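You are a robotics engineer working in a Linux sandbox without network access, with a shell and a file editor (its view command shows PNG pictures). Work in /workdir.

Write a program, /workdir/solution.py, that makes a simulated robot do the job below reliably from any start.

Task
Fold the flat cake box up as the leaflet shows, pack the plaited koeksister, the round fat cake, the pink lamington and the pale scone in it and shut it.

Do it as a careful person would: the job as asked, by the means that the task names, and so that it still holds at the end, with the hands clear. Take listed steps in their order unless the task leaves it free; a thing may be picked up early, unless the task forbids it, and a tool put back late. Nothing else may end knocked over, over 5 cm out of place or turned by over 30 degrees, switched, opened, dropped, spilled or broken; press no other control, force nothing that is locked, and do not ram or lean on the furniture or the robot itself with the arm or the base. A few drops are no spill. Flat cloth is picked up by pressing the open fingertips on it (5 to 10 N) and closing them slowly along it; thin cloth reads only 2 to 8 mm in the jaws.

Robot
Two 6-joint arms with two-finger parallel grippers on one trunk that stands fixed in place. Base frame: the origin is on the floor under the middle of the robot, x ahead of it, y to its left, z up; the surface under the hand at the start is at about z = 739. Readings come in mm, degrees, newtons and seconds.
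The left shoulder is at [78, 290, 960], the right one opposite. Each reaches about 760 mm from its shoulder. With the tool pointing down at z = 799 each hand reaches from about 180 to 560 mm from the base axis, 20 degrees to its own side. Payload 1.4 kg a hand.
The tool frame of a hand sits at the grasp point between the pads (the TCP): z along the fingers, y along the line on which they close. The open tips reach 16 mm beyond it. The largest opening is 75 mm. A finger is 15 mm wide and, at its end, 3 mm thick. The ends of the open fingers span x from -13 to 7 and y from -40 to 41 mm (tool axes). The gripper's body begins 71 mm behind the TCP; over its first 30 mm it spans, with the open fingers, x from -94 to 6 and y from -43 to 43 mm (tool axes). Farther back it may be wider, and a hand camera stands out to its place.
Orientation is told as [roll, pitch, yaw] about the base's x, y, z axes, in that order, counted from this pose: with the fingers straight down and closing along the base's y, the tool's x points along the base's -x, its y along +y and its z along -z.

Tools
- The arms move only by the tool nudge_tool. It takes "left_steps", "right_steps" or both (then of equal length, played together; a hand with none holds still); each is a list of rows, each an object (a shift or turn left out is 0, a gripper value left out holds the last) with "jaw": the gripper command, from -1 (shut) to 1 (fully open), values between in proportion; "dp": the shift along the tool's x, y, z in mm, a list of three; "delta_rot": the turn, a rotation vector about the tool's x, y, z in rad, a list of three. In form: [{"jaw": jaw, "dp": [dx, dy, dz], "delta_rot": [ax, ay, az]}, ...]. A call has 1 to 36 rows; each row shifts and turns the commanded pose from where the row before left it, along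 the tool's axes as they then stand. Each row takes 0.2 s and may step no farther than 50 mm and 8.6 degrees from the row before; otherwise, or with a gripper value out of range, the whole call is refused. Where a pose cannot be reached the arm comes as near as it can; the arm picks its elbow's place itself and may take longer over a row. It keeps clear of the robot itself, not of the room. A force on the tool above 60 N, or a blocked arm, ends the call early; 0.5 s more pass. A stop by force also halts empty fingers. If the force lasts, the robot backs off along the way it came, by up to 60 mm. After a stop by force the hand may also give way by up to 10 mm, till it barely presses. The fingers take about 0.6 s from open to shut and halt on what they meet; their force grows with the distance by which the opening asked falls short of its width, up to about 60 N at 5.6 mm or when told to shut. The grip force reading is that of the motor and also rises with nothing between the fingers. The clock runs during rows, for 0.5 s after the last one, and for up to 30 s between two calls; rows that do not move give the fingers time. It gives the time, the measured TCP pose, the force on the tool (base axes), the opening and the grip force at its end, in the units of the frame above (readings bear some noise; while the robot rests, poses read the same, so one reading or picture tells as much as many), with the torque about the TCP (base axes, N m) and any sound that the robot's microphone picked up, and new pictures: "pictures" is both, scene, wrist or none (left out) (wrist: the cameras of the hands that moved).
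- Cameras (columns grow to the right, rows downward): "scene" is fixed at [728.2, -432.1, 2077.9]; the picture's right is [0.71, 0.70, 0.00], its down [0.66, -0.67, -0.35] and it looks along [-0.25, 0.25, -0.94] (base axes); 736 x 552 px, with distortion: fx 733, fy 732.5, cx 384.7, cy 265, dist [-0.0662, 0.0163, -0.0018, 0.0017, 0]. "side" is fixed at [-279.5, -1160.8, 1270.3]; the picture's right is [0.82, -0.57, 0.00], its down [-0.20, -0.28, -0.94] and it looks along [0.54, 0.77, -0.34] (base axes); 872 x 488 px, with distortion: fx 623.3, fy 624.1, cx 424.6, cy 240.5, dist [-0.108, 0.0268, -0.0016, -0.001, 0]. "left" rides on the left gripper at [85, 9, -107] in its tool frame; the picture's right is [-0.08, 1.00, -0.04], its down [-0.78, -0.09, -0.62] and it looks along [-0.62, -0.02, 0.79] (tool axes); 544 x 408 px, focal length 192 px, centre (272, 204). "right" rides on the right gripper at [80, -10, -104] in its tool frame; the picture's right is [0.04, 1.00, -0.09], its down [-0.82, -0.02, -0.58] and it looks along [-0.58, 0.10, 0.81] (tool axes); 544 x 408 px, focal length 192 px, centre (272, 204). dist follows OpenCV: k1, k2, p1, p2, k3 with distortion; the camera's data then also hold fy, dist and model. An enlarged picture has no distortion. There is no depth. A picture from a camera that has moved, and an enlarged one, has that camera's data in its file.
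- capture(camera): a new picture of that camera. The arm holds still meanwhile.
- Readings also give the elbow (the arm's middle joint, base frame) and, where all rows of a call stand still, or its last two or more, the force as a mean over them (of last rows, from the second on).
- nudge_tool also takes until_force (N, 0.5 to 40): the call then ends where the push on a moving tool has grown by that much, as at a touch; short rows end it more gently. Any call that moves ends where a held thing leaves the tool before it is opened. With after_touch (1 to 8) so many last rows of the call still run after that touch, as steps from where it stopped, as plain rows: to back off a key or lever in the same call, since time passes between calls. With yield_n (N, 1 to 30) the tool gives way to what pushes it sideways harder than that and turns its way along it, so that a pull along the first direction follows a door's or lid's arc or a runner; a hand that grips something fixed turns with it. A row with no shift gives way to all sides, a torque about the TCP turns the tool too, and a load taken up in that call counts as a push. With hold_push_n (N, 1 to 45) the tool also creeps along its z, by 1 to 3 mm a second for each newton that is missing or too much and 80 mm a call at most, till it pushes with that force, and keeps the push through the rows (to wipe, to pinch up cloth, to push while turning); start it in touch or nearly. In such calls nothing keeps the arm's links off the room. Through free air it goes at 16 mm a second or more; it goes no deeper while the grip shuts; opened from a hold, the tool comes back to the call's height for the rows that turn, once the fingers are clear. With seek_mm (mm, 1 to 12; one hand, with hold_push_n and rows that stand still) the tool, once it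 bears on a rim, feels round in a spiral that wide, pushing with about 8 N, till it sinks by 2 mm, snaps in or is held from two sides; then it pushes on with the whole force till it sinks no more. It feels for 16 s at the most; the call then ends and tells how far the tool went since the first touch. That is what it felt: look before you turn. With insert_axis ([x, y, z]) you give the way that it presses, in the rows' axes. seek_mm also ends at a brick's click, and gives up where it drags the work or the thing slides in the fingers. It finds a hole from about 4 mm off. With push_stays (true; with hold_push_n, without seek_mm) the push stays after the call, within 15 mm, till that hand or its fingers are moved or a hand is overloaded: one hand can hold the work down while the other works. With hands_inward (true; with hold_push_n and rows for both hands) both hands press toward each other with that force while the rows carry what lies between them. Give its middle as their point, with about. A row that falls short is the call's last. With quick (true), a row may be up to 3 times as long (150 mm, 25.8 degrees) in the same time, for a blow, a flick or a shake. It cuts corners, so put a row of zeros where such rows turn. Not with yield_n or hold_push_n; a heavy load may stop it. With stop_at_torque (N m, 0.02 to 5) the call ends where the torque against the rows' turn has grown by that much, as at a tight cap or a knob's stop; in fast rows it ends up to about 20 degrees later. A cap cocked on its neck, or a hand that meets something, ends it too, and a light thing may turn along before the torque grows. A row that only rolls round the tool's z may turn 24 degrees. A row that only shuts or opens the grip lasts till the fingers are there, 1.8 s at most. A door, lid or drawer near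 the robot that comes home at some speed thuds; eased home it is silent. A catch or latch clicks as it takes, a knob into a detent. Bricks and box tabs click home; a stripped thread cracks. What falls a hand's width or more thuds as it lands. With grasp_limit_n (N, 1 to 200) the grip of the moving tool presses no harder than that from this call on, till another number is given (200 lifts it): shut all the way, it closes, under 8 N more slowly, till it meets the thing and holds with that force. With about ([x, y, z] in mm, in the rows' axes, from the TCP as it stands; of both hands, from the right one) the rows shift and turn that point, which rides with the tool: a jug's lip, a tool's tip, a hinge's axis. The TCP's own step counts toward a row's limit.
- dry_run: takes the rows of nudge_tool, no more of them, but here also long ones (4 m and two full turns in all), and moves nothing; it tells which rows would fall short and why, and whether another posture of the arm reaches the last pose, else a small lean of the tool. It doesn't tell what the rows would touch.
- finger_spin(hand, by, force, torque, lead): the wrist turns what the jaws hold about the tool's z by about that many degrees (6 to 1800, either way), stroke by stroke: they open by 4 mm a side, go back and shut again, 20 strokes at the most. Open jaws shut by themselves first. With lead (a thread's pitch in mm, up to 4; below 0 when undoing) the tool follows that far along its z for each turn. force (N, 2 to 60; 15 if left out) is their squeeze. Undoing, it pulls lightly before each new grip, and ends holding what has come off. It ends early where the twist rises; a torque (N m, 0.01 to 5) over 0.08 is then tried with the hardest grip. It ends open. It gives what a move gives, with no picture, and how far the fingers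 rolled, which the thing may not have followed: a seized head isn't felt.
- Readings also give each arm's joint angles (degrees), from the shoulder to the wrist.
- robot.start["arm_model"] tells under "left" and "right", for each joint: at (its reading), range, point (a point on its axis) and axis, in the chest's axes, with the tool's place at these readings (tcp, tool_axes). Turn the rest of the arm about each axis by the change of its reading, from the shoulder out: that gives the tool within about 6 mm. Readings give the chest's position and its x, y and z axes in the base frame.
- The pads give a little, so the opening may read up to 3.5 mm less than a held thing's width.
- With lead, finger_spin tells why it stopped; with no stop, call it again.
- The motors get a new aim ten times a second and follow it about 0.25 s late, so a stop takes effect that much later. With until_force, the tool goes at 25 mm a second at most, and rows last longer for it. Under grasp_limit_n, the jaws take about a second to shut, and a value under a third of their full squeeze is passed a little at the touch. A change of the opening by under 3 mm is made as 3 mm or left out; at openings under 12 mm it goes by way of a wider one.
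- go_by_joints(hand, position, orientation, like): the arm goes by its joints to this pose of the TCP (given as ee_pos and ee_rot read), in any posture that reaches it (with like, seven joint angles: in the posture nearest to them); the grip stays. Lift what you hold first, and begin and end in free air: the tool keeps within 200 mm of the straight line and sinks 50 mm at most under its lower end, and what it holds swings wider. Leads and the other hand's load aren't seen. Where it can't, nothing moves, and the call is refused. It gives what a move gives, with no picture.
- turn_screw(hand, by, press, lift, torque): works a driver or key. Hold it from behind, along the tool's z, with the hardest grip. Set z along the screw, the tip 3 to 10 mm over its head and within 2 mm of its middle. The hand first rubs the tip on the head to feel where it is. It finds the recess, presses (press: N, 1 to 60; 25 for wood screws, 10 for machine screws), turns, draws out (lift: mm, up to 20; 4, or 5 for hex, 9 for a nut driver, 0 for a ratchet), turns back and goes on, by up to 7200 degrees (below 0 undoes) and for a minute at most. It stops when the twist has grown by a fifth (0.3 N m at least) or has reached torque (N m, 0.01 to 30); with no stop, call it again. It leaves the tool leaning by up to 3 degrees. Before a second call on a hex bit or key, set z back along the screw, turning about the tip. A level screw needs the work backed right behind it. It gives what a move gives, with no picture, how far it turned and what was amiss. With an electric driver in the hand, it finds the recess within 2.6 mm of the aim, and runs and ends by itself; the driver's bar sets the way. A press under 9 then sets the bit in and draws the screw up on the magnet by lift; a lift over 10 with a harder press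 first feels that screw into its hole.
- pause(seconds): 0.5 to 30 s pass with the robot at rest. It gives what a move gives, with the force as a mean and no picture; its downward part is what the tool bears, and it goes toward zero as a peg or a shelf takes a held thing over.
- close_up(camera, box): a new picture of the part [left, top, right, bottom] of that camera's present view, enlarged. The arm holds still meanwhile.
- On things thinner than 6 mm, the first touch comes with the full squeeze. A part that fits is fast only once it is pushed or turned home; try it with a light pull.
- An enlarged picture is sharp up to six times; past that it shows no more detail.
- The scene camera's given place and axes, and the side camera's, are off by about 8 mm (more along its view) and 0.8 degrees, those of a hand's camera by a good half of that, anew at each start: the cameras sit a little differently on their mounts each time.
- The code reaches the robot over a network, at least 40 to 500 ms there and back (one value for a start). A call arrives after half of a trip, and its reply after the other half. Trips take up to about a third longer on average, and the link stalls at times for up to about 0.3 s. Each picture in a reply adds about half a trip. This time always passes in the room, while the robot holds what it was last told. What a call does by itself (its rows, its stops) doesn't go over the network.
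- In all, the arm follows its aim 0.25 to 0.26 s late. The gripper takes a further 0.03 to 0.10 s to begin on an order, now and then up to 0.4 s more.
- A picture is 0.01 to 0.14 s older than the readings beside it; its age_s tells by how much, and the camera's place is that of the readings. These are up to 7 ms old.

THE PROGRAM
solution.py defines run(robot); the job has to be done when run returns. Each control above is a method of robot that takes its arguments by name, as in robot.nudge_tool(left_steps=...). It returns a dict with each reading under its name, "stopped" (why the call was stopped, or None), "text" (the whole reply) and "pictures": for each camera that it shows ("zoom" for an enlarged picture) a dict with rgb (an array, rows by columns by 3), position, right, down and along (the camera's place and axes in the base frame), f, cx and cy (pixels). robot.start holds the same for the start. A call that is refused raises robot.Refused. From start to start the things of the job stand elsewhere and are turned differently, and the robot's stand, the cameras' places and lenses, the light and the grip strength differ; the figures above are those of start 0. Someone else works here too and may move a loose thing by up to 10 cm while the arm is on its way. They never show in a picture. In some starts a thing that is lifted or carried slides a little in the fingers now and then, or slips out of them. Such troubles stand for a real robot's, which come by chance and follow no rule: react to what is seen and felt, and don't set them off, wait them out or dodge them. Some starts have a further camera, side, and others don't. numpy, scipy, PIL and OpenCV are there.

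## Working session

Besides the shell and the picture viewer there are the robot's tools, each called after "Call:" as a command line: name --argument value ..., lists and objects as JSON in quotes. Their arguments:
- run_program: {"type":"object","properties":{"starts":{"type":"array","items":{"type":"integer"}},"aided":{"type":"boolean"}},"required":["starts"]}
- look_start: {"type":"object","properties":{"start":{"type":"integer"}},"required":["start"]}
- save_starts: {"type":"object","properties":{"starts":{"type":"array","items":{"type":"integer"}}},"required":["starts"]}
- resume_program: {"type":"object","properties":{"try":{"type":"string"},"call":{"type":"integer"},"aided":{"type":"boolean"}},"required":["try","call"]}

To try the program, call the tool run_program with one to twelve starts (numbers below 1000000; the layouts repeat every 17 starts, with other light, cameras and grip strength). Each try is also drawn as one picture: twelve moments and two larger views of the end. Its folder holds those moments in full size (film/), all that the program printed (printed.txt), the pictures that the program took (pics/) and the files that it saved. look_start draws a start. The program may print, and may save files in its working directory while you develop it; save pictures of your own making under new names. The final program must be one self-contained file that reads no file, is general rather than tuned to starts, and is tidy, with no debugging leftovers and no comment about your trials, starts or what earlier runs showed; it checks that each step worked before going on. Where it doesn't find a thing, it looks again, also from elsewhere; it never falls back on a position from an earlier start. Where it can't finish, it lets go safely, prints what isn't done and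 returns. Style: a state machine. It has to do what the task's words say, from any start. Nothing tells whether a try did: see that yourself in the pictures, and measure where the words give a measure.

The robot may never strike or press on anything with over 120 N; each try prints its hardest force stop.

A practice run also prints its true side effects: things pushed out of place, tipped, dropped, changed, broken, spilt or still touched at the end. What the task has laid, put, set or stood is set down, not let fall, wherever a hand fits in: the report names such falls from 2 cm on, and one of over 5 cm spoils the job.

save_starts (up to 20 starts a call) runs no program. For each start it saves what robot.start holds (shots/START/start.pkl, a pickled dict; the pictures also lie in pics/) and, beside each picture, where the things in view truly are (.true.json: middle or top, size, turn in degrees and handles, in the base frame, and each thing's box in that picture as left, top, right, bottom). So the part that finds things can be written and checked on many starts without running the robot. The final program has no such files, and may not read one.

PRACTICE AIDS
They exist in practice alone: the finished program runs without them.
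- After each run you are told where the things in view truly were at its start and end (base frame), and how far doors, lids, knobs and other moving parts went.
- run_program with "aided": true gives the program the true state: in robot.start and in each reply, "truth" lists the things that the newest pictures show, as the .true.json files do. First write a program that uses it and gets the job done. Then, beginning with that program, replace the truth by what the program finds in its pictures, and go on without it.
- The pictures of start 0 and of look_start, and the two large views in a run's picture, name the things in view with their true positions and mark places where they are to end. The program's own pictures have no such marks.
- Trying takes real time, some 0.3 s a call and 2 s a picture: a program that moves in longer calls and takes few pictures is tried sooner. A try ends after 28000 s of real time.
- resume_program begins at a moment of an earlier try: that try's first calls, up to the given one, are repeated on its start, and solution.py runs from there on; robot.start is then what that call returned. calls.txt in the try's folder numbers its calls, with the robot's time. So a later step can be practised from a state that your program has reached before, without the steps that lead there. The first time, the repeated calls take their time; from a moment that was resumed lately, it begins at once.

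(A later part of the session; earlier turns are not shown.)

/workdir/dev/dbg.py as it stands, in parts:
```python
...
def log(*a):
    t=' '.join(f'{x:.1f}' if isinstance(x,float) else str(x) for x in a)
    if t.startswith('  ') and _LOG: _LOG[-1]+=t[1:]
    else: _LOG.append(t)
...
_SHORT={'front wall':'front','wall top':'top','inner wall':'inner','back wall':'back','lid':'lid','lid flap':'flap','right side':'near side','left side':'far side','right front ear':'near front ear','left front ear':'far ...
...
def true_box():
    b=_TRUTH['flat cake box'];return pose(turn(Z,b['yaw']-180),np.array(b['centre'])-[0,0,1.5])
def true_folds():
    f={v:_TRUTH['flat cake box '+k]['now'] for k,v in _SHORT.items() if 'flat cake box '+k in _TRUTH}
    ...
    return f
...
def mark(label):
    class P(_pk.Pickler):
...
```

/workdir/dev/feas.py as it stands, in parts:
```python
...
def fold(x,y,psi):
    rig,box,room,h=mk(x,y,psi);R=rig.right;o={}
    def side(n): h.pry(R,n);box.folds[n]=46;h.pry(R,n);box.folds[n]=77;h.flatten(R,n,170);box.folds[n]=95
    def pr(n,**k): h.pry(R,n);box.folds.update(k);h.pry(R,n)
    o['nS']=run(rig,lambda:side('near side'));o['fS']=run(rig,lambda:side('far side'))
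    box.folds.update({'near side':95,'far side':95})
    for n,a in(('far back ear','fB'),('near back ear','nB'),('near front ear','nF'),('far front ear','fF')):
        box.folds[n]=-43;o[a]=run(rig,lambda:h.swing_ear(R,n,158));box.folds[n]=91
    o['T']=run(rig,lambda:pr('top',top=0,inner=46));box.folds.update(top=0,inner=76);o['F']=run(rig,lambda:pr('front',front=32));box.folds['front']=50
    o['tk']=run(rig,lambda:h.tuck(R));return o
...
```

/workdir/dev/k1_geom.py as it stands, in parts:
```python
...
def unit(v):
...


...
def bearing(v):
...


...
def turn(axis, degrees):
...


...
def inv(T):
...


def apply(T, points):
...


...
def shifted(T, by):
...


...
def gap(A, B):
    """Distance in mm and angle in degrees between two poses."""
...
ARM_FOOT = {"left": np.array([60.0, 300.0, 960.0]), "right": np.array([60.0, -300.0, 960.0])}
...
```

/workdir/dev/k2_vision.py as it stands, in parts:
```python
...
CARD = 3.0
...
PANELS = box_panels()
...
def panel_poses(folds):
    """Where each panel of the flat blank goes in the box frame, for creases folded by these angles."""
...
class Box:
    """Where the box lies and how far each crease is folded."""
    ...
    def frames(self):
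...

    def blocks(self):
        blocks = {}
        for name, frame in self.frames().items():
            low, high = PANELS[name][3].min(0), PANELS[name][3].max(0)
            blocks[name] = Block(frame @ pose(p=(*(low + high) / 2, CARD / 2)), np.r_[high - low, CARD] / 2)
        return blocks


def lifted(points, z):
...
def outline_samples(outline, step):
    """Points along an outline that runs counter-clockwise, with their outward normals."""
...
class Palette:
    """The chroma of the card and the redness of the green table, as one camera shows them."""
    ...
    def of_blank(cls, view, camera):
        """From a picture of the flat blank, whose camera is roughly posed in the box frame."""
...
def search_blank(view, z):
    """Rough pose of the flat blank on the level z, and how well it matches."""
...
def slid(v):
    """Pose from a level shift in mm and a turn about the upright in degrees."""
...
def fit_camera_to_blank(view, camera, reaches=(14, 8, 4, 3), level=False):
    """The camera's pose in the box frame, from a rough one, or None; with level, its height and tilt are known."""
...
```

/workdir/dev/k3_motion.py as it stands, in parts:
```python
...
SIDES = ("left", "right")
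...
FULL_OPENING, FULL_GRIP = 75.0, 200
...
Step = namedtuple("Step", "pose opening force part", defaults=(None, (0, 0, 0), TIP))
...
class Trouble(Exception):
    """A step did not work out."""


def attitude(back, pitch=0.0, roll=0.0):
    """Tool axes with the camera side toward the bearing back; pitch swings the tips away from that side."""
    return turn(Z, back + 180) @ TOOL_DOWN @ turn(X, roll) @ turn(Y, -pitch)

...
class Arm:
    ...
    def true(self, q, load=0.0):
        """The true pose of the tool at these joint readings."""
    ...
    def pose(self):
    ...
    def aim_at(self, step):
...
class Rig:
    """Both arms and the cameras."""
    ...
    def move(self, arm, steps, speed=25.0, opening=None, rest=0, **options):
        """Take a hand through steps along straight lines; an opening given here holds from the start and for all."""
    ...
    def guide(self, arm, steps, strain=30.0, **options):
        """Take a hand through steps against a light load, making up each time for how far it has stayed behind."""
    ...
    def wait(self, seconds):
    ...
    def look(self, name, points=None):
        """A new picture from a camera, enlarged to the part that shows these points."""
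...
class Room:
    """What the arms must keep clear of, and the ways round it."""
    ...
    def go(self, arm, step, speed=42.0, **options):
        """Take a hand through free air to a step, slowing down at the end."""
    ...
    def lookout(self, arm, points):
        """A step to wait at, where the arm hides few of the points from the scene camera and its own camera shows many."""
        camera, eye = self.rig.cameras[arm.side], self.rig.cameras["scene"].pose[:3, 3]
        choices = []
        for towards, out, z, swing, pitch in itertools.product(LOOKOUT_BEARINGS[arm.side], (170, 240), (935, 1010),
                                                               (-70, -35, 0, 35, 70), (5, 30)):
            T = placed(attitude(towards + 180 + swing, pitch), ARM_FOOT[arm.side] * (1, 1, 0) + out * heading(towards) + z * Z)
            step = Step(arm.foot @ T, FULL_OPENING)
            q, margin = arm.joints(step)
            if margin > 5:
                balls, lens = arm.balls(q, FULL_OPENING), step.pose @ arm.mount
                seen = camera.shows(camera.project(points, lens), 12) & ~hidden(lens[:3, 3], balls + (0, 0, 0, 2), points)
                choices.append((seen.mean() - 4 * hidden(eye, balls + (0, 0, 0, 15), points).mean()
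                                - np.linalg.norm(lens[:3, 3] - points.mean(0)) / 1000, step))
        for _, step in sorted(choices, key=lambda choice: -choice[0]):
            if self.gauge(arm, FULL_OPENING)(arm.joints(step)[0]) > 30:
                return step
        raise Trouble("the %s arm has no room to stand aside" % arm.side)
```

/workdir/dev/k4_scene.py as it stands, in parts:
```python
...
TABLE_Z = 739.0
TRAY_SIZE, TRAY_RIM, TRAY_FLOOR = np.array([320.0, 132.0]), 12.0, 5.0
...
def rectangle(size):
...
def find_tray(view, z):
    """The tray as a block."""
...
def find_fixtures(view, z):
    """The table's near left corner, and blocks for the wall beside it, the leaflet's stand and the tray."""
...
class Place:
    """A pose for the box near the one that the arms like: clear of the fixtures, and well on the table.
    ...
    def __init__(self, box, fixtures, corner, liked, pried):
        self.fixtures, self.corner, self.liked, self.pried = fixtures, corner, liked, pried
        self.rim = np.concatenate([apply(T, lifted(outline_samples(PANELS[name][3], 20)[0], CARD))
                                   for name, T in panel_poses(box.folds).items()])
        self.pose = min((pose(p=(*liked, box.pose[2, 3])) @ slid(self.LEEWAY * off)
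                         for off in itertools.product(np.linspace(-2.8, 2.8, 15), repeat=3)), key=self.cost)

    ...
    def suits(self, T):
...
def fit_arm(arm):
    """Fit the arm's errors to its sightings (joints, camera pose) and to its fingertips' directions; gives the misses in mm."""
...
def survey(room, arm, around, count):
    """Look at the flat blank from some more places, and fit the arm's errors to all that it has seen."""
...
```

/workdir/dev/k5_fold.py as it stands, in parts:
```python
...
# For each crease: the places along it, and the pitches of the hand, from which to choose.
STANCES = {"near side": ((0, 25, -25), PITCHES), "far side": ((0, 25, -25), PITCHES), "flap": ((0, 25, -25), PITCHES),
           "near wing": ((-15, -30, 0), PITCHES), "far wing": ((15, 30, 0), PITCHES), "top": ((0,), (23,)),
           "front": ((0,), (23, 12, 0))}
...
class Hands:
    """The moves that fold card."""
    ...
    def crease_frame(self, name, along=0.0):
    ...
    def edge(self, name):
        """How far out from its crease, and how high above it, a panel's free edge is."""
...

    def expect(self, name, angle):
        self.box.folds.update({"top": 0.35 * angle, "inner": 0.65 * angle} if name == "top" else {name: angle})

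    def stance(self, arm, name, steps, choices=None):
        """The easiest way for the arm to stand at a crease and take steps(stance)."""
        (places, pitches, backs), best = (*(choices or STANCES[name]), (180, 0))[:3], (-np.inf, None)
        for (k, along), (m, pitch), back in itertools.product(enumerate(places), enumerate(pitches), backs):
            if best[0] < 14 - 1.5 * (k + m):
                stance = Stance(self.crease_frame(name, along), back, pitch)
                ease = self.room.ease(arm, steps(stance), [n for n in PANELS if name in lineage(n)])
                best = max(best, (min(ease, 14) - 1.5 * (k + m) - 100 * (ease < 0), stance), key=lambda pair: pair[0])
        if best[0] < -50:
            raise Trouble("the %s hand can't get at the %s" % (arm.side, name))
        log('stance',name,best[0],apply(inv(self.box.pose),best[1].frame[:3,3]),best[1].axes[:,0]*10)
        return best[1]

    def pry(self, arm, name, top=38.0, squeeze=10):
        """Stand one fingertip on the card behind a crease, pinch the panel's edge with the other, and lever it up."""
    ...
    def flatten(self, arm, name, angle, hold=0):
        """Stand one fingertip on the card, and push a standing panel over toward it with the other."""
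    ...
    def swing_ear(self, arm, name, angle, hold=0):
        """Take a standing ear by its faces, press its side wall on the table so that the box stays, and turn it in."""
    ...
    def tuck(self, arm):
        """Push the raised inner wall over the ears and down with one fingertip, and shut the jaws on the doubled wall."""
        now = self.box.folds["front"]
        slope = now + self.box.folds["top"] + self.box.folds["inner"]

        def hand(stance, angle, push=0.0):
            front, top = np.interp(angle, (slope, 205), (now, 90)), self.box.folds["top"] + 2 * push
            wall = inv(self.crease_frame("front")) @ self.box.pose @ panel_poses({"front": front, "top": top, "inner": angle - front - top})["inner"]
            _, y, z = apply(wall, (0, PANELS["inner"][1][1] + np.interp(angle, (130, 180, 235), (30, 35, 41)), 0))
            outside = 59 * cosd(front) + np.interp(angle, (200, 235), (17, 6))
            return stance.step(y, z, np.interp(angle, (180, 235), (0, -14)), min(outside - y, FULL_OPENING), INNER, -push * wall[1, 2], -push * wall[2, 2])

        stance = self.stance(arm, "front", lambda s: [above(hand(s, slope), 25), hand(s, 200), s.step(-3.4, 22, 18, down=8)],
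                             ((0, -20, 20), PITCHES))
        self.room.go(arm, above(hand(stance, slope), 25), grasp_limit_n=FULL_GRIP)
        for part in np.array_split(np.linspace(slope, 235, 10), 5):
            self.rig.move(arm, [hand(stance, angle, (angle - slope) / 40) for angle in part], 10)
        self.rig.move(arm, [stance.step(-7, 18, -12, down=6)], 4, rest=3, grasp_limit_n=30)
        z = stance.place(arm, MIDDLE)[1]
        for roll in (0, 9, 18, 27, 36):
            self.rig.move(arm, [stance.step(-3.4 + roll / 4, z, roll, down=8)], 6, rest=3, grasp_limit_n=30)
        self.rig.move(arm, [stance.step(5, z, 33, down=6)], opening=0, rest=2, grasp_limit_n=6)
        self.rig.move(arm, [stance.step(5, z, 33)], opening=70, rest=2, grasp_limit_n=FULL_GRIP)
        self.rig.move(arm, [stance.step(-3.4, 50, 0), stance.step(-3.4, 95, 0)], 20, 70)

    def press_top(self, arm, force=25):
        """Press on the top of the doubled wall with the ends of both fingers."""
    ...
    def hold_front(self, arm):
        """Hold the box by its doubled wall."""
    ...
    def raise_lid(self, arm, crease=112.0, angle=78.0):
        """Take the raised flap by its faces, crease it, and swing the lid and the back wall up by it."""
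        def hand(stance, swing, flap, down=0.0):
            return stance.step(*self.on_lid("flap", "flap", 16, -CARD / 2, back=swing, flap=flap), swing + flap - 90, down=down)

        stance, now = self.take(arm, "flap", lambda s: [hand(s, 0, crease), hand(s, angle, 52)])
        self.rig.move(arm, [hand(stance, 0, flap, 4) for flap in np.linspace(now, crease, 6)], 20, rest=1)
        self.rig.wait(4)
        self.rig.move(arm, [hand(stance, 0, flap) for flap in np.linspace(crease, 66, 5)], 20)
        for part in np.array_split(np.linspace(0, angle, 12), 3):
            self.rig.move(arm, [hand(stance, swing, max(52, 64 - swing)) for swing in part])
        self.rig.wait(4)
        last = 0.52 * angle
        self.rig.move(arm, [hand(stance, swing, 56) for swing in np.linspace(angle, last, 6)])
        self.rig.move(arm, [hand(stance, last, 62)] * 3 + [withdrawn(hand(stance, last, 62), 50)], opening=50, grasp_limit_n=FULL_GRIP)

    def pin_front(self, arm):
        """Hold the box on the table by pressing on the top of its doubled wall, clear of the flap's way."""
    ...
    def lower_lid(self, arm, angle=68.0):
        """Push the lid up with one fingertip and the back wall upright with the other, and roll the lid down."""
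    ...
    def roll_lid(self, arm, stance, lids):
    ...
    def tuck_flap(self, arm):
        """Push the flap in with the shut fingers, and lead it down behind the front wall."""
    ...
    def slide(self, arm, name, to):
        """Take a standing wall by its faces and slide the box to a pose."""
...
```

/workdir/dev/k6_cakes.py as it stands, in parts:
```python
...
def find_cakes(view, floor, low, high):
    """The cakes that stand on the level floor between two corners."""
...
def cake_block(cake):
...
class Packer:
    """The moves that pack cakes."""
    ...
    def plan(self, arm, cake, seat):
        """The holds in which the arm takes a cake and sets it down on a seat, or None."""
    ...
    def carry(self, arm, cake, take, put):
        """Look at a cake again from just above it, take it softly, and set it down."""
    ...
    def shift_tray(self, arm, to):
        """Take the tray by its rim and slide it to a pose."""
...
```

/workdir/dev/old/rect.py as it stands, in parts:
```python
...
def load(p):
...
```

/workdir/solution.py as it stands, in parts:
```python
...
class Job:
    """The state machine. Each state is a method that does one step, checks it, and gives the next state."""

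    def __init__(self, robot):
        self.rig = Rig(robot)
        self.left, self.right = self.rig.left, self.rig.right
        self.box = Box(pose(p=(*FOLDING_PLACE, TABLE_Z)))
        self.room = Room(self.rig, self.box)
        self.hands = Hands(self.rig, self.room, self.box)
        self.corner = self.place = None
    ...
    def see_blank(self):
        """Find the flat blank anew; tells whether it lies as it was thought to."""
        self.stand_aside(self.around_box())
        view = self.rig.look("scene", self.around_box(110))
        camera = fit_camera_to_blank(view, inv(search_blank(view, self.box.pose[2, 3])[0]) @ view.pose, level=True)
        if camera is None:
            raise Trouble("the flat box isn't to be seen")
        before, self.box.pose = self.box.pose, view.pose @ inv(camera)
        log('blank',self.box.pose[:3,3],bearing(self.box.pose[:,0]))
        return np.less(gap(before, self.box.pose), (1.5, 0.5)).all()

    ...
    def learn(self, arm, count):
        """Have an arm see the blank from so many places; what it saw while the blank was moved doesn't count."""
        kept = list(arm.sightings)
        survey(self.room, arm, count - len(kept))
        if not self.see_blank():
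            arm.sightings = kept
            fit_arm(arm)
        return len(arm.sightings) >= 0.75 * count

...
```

```bash
cd /workdir; python3 - <<'E'
s=open('/workdir/dev/k3_motion.py').read()
s=s.replace('''                                - np.linalg.norm(lens[:3, 3] - points.mean(0)) / 1000, step))''','''                                - np.linalg.norm(lens[:3, 3] - points.mean(0)) / 1000 - np.abs(q - arm.aim).max() / 500, step))''')
open('/workdir/dev/k3_motion.py','w').write(s)
s=open('/workdir/dev/k2_vision.py').read()
s=s.replace('''    def blocks(self):
''','''    def points(self, margin=0.0):
        """Points along the panels' edges, spread out level by a margin."""
        points = np.concatenate([apply(T, lifted(outline_samples(PANELS[name][3], 30)[0], CARD)) for name, T in self.frames().items()])
        return points + margin * unit((points - points.mean(0)) * (1, 1, 0))

    def blocks(self):
''',1)
open('/workdir/dev/k2_vision.py','w').write(s)
s=open('/workdir/dev/k4_scene.py').read()
s=s.replace('''        self.rim = np.concatenate([apply(T, lifted(outline_samples(PANELS[name][3], 20)[0], CARD))
                                   for name, T in panel_poses(box.folds).items()])
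''','''        self.rim = apply(inv(box.pose), box.points())
''')
open('/workdir/dev/k4_scene.py','w').write(s)
s=open('/workdir/dev/k5_fold.py').read()
s=s.replace('''    def expect(self''','''    def slope(self, name):
        return bearing(self.edge(name))

    def expect(self''')
s=s.replace('''opening=50, grasp_limit_n=FULL_GRIP)
''','''opening=50, grasp_limit_n=FULL_GRIP)
        self.box.folds.update(back=28.0, flap=57.0)
''')
s=s.replace('''stance.step(-3.4, 95, 0)], 20, 70)
''','''stance.step(-3.4, 95, 0)], 20, 70)
        self.box.folds.update(front=90.0, top=85.0, inner=95.0)
''')
open('/workdir/dev/k5_fold.py','w').write(s)
E
cat > dev/k7_job.py <<'E'


# ---------------------------------------------------------------- the job

FOLDING_PLACE, PACKING_PLACE = (418.0, -250.0), (400.0, -140.0)
WALLS, WINGS = ("near side", "far side"), ("far wing", "near wing")
EARS = ("far back ear", "near back ear", "near front ear", "far front ear")


class Job:
    """The state machine. Each state is a method that does one step, checks it, and gives the next state."""

    def __init__(self, robot):
        self.rig = Rig(robot)
        self.left, self.right = self.rig.left, self.rig.right
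        self.box = Box(pose(p=(*FOLDING_PLACE, TABLE_Z)))
        self.folds = self.box.folds
        self.room = Room(self.rig, self.box)
        self.hands, self.packer = Hands(self.rig, self.room, self.box), Packer(self.rig, self.room)
        self.corner = self.place = self.tray_home = None

    # ---- looking

    def stand_aside(self, points, arms=None):
        for arm in arms or (self.right, self.left):
            step = self.room.lookout(arm, points)
            if np.abs(arm.aim_at(step) - arm.aim).max() > 8:
                self.room.go(arm, step, grasp_limit_n=FULL_GRIP)

    def see_blank(self):
        """Find the flat blank anew; tells whether it lies as it was thought to."""
        self.stand_aside(self.box.points())
        view = self.rig.look("scene", self.box.points(110))
        camera = fit_camera_to_blank(view, inv(search_blank(view, self.box.pose[2, 3])[0]) @ view.pose, level=True)
        if camera is None:
            raise Trouble("the flat box isn't to be seen")
        before, self.box.pose = self.box.pose, view.pose @ inv(camera)
        log('blank',self.box.pose[:3,3],bearing(self.box.pose[:,0]))
        return np.less(gap(before, self.box.pose), (1.5, 0.5)).all()

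    def see_box(self, arms=None):
        arms = arms or (self.right, self.left)
        self.stand_aside(self.box.points(), arms)
        track(self.box, [self.rig.look(name, self.box.points(40)) for name in ("scene", *(arm.side for arm in arms))])

    def see_cakes(self):
        """Find the tray and the cakes anew; where the scene camera misses a cake, the hands' cameras look too."""
        z, fixtures = self.box.pose[2, 3], self.room.fixtures
        around = np.concatenate([apply(fixtures["tray"].pose, lifted(outline_samples(rectangle(TRAY_SIZE + more), 50)[0], 20))
                                 for more in (-90, 0, 200)] + [apply(self.box.pose, lifted(outline_samples(rectangle(140), 30)[0], 20))])
        self.stand_aside(around)
        cakes = []
        for name in ("scene", *SIDES):
            view = self.rig.look(name, around + 60 * unit(around - around.mean(0)))
            if name == "scene":
                fixtures["tray"] = find_tray(view, z)
            cakes += [cake for cake in find_cakes(view, z + CARD, around.min(0) - 150, around.max(0) + 150)
                      if all(gap(cake.pose, known.pose)[0] > 30 for known in cakes)]
            if len(cakes) >= len(CAKE_SEATS):
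                break
        for name in [name for name in fixtures if isinstance(name, int)]:
            del fixtures[name]
        for k, cake in enumerate(cakes):
            on_tray = (np.abs(apply(inv(fixtures["tray"].pose), cake.pose[:3, 3])) < fixtures["tray"].half).all()
            cake.pose[2, 3] = z + (TRAY_FLOOR if on_tray else CARD)
            fixtures[k] = cake_block(cake)
        return cakes

    # ---- states

    def look_over(self):
        self.stand_aside(np.array(list(itertools.product(range(270, 700, 70), range(-560, 400, 80), [TABLE_Z]))))
        scene, whole = self.rig.cameras["scene"], self.rig.look("scene")
        self.box.pose = search_blank(whole, TABLE_Z)[0]
        view = self.rig.look("scene", self.box.points(45))
        camera = fit_camera_to_blank(view, inv(self.box.pose) @ view.pose)
        if camera is None:
            raise Trouble("the flat box isn't to be seen")
        seen = view.pose @ inv(camera)
        self.box.pose = pose(turn(Z, bearing(seen[:, 0])), (*seen[:2, 3], (2 * TABLE_Z + seen[2, 3]) / 3))
        whole.pose = scene.pose = self.box.pose @ camera
        whole.palette = scene.palette = Palette.of_blank(view, camera)
        self.corner, self.room.fixtures = find_fixtures(whole, self.box.pose[2, 3])
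        self.place = Place(self.box, self.room.fixtures, self.corner, FOLDING_PLACE, (-137, 0))
        log('place',self.place.pose[:3,3],bearing(self.place.pose[:,0]))
        return self.learn_right

    def learn(self, arm, count):
        """Have an arm see the blank from so many places; what it saw while the blank was moved doesn't count."""
        kept = list(arm.sightings)
        survey(self.room, arm, self.place.pose[:3, 3], count - len(kept))
        if not self.see_blank():
            arm.sightings = kept
            fit_arm(arm)
        return len(arm.sightings) >= 0.7 * count

    def learn_right(self):
        return self.learn_left if self.learn(self.right, 12) else self.learn_right

    def learn_left(self):
        return self.fold_sides if self.learn(self.left, 10) else self.learn_left

    def put_in_place(self, walls):
        """Slide the box to its place by one of the walls, if it has to be; tells whether it was."""
        walls = [name for name in walls if self.folds[name] > 53]
        if not walls or self.place.suits(self.box.pose):
            return False
        first_that_works(walls, lambda name: self.hands.slide(self.right, name, self.place.pose))
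        self.see_box()
        return True

    def stand_up(self, names):
        """Take the panel that is furthest on one step toward standing upright; tells whether all stand."""
        def step(name):
            if self.folds[name] < 53:
                self.hands.pry(self.right, name)
            else:
                self.hands.flatten(self.right, name, 170 if self.folds[name] > 66 else 130, 6)

        names = sorted((name for name in names if self.folds[name] < 90), key=lambda name: -round(self.folds[name] / 10))
        if names:
            first_that_works(names, step)
            self.see_box()
        return not names

    def fold_sides(self):
        return self.fold_ears if not self.put_in_place(WALLS) and self.stand_up(WALLS) else self.fold_sides

    def fold_ears(self):
        if self.put_in_place(WALLS):
            return self.fold_ears
        for name in EARS:
            if self.folds[name] < 85:
                self.hands.swing_ear(self.right, name, 158, 6)
                self.see_box()
                return self.fold_ears
        return self.fold_front

    def fold_front(self):
        if self.folds["top"] > 70 and self.folds["front"] + self.folds["top"] + self.folds["inner"] > 262:
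            self.place = Place(self.box, self.room.fixtures, self.corner, PACKING_PLACE, (-124.5, -220))
            log('place',self.place.pose[:3,3],bearing(self.place.pose[:,0]))
            return self.fold_wings
        if self.folds["front"] < 8 and self.hands.slope("top") < 55:
            self.hands.pry(self.right, "top")
        elif self.folds["front"] < 42:
            self.hands.pry(self.right, "front")
        else:
            self.hands.tuck(self.right)
            self.see_box()
            self.rig.move(self.right, self.hands.press_top(self.right))
        self.see_box()
        return self.fold_front

    def fold_wings(self):
        return self.raise_back if not self.put_in_place(("front", *WALLS)) and self.stand_up(WINGS) else self.fold_wings

    def raise_back(self):
        if self.folds["back"] > 18:
            return self.pack
        if self.folds["flap"] < 38:
            self.hands.pry(self.right, "flap")
        else:
            out = self.hands.hold_front(self.left)
            self.hands.raise_lid(self.right)
            self.rig.move(self.left, out[:1] * 3 + out[1:], opening=36, grasp_limit_n=FULL_GRIP)
        self.see_box()
        return self.raise_back

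    def pack(self):
        loose = dict(enumerate(self.see_cakes()))
        seats = []
        for kind, place in CAKE_SEATS:
            seat = self.box.pose @ pose(p=(*place, CARD))
            on_it = [k for k, cake in loose.items() if cake.kind == kind and gap(cake.pose, seat)[0] < 20]
            if on_it:
                del loose[on_it[0]]
            else:
                seats.append((kind, seat))
        if not seats:
            return self.put_tray_back
        moves = [(k, seat) for (kind, seat), (k, cake) in itertools.product(seats, loose.items()) if cake.kind == kind]
        if not moves:
            raise Trouble("the %s isn't to be seen" % seats[0][0])
        for arm, (k, seat) in itertools.product((self.left, self.right), moves):
            block = self.room.fixtures.pop(k)
            holds = self.packer.plan(arm, loose[k], seat)
            if holds:
                self.packer.carry(arm, loose[k], *holds)
                self.see_box()
                return self.pack
            self.room.fixtures[k] = block
        tray = self.room.fixtures["tray"].pose
        self.tray_home = tray if self.tray_home is None else self.tray_home
        self.packer.shift_tray(self.left, shifted(tray, 70 * unit((ARM_FOOT["left"] - tray[:3, 3]) * (1, 1, 0))))
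        return self.pack

    def put_tray_back(self):
        tray = self.room.fixtures["tray"].pose
        if self.tray_home is not None:
            home = min((self.tray_home, self.tray_home @ slid((0, 0, 180))), key=lambda T: gap(T, tray)[1])
            if np.greater(gap(tray, home), (20, 10)).any():
                self.packer.shift_tray(self.left, home)
                self.see_cakes()
                return self.put_tray_back
        return self.shut

    def shut(self):
        hands, left, right = self.hands, self.left, self.right
        out = hands.pin_front(left)
        stance = hands.lower_lid(right)
        self.rig.move(left, out, 12)
        self.folds.update(back=88.0, lid=66.0)
        self.see_box([left])
        out = hands.tuck_flap(left)
        stance.frame = hands.crease_frame("back")
        hands.roll_lid(right, stance, (74, 79, 82))
        self.rig.guide(left, out, 60)
        hands.roll_lid(right, stance, (85, 88, 91, 93))
        self.rig.wait(4)
        self.rig.move(right, [Step(shifted(right.pose, (0, -0.4 * up, up))) for up in (0, 5, 15, 40)], 12)
        self.folds.update(back=88.0, lid=92.0, flap=88.0)
        self.see_box()
        return None


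def first_that_works(names, step):
    """Take the step for the first of the names at which the hand can get."""
    for name in names[:-1]:
        try:
            return step(name)
        except OutOfReach:
            continue
    return step(names[-1])
E
python3 - <<'E'
s=open('/workdir/dev/k3_motion.py').read()
s=s.replace('''    """A step did not work out."""
''','''    """A step did not work out."""


class OutOfReach(Trouble):
    """A step wasn't begun, as the arm can't take it."""
''');open('/workdir/dev/k3_motion.py','w').write(s)
s=open('/workdir/dev/k5_fold.py').read()
s=s.replace('''raise Trouble("the %s hand can't get at''','''raise OutOfReach("the %s hand can't get at''');open('/workdir/dev/k5_fold.py','w').write(s)
E
cat > dev/x5.py <<'E'
if 'track' in globals(): _track0=track
def track(box,views):
    _REC[-1]['look']=dict(prior=(box.pose.copy(),dict(box.folds)),W=job.W,views=[(v.pose,v.palette.card,v.palette.table) for v in views],true=(job.W@true_box(),true_folds()),
        fresh=[_SHORT[k[14:]] for k,t in _TRUTH.items() if k[14:] in _SHORT and t.get('n',0)>_N[0]-len(views)-2])
    z=box.pose[2,3];box.pose=job.W@true_box();box.pose[2,3]=z;box.folds.update(true_folds())
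def main(robot):
    global job
    if not _STATE: job=Job(robot);job.next='look_over';job.count={}
    job.count={};bad=0
    while job.next:
        n=job.next;job.count[n]=job.count.get(n,0)+1
        if job.count[n]>LIMIT.get(n,4) or bad>2: print('gave up',n);break
        try: s=getattr(job,n)();job.next=s and s.__name__;bad=0
        except Trouble as e: log('TROUBLE',e);print(n,'trouble:',e);bad+=1
        if n=='look_over' and _TRUTH: job.W=job.box.pose@inv(true_box());log('W',apply(job.W,true_box()[:3,3])-true_box()[:3,3],bearing(job.W[:,0]))
        mark(n if job.next!=n else f'{n}{job.count[n]}')
        if n==STOP and job.next!=n: break
LIMIT={'fold_sides':14,'fold_ears':8,'fold_front':11,'fold_wings':14,'raise_back':7,'pack':10};STOP=None
E
python3 - <<'E'
import json,glob
print(json.load(open('/workdir/shots/4/pics/000_scene.true.json'))['things'][0])
import pickle
R=pickle.load(open('/workdir/runs/047_start3/rec.pkl','rb'));print(R[-1]['truth']['flat cake box'],R[-1]['truth']['flat cake box lid']);print([(r['tool'][0],len(r['fresh'])) for r in R[-8:]])
E
```

```text
{'name': 'flat cake box', 'centre': [428.0, -132.0, 735.0], 'size': [173.0, 163.0, 3.0], 'yaw': -179.0, 'tilt': 0, 'foot_top_z': [734.0, 737.0], 'box': [321, 298, 408, 380]}
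{'name': 'flat cake box', 'centre': [416.0, -244.0, 741.0], 'size': [173.0, 163.0, 3.0], 'yaw': 162.0, 'tilt': 0, 'foot_top_z': [739.0, 742.0], 'n': 41} {'name': 'flat cake box lid', 'centre': [351.0, -443.0, 741.0], 'moves': 'turns', 'axis': [-0.95, 0.31, 0.0], 'pivot': [375.0, -370.0, 741.0], 'now': 0.0, 'shut_open': [90.0, 0.0], 'n': 41}
[('n', 16), ('c', 16), ('n', 16), ('n', 16), ('n', 16), ('n', 16), ('n', 16), ('c', 16)]
```

```bash
cd /workdir; ls; ls dev; wc -l dev/k*.py dev/x5.py dev/dbg.py
```

```text
__pycache__
dev
pics
runs
shots
solution.py
start0
cal.pkl
dbg.py
e8.py
fake.py
feas.py
k1_geom.py
k2_vision.py
k3_motion.py
k4_scene.py
k5_fold.py
k6_cakes.py
k7_job.py
last.sh
lf.sh
lg.sh
ll.sh
mk.sh
mont.py
off.py
old
res.py
x4.py
x5.py
  192 dev/k1_geom.py
  284 dev/k2_vision.py
  324 dev/k3_motion.py
  189 dev/k4_scene.py
  323 dev/k5_fold.py
  153 dev/k6_cakes.py
  234 dev/k7_job.py
   18 dev/x5.py
   71 dev/dbg.py
 1788 total
```

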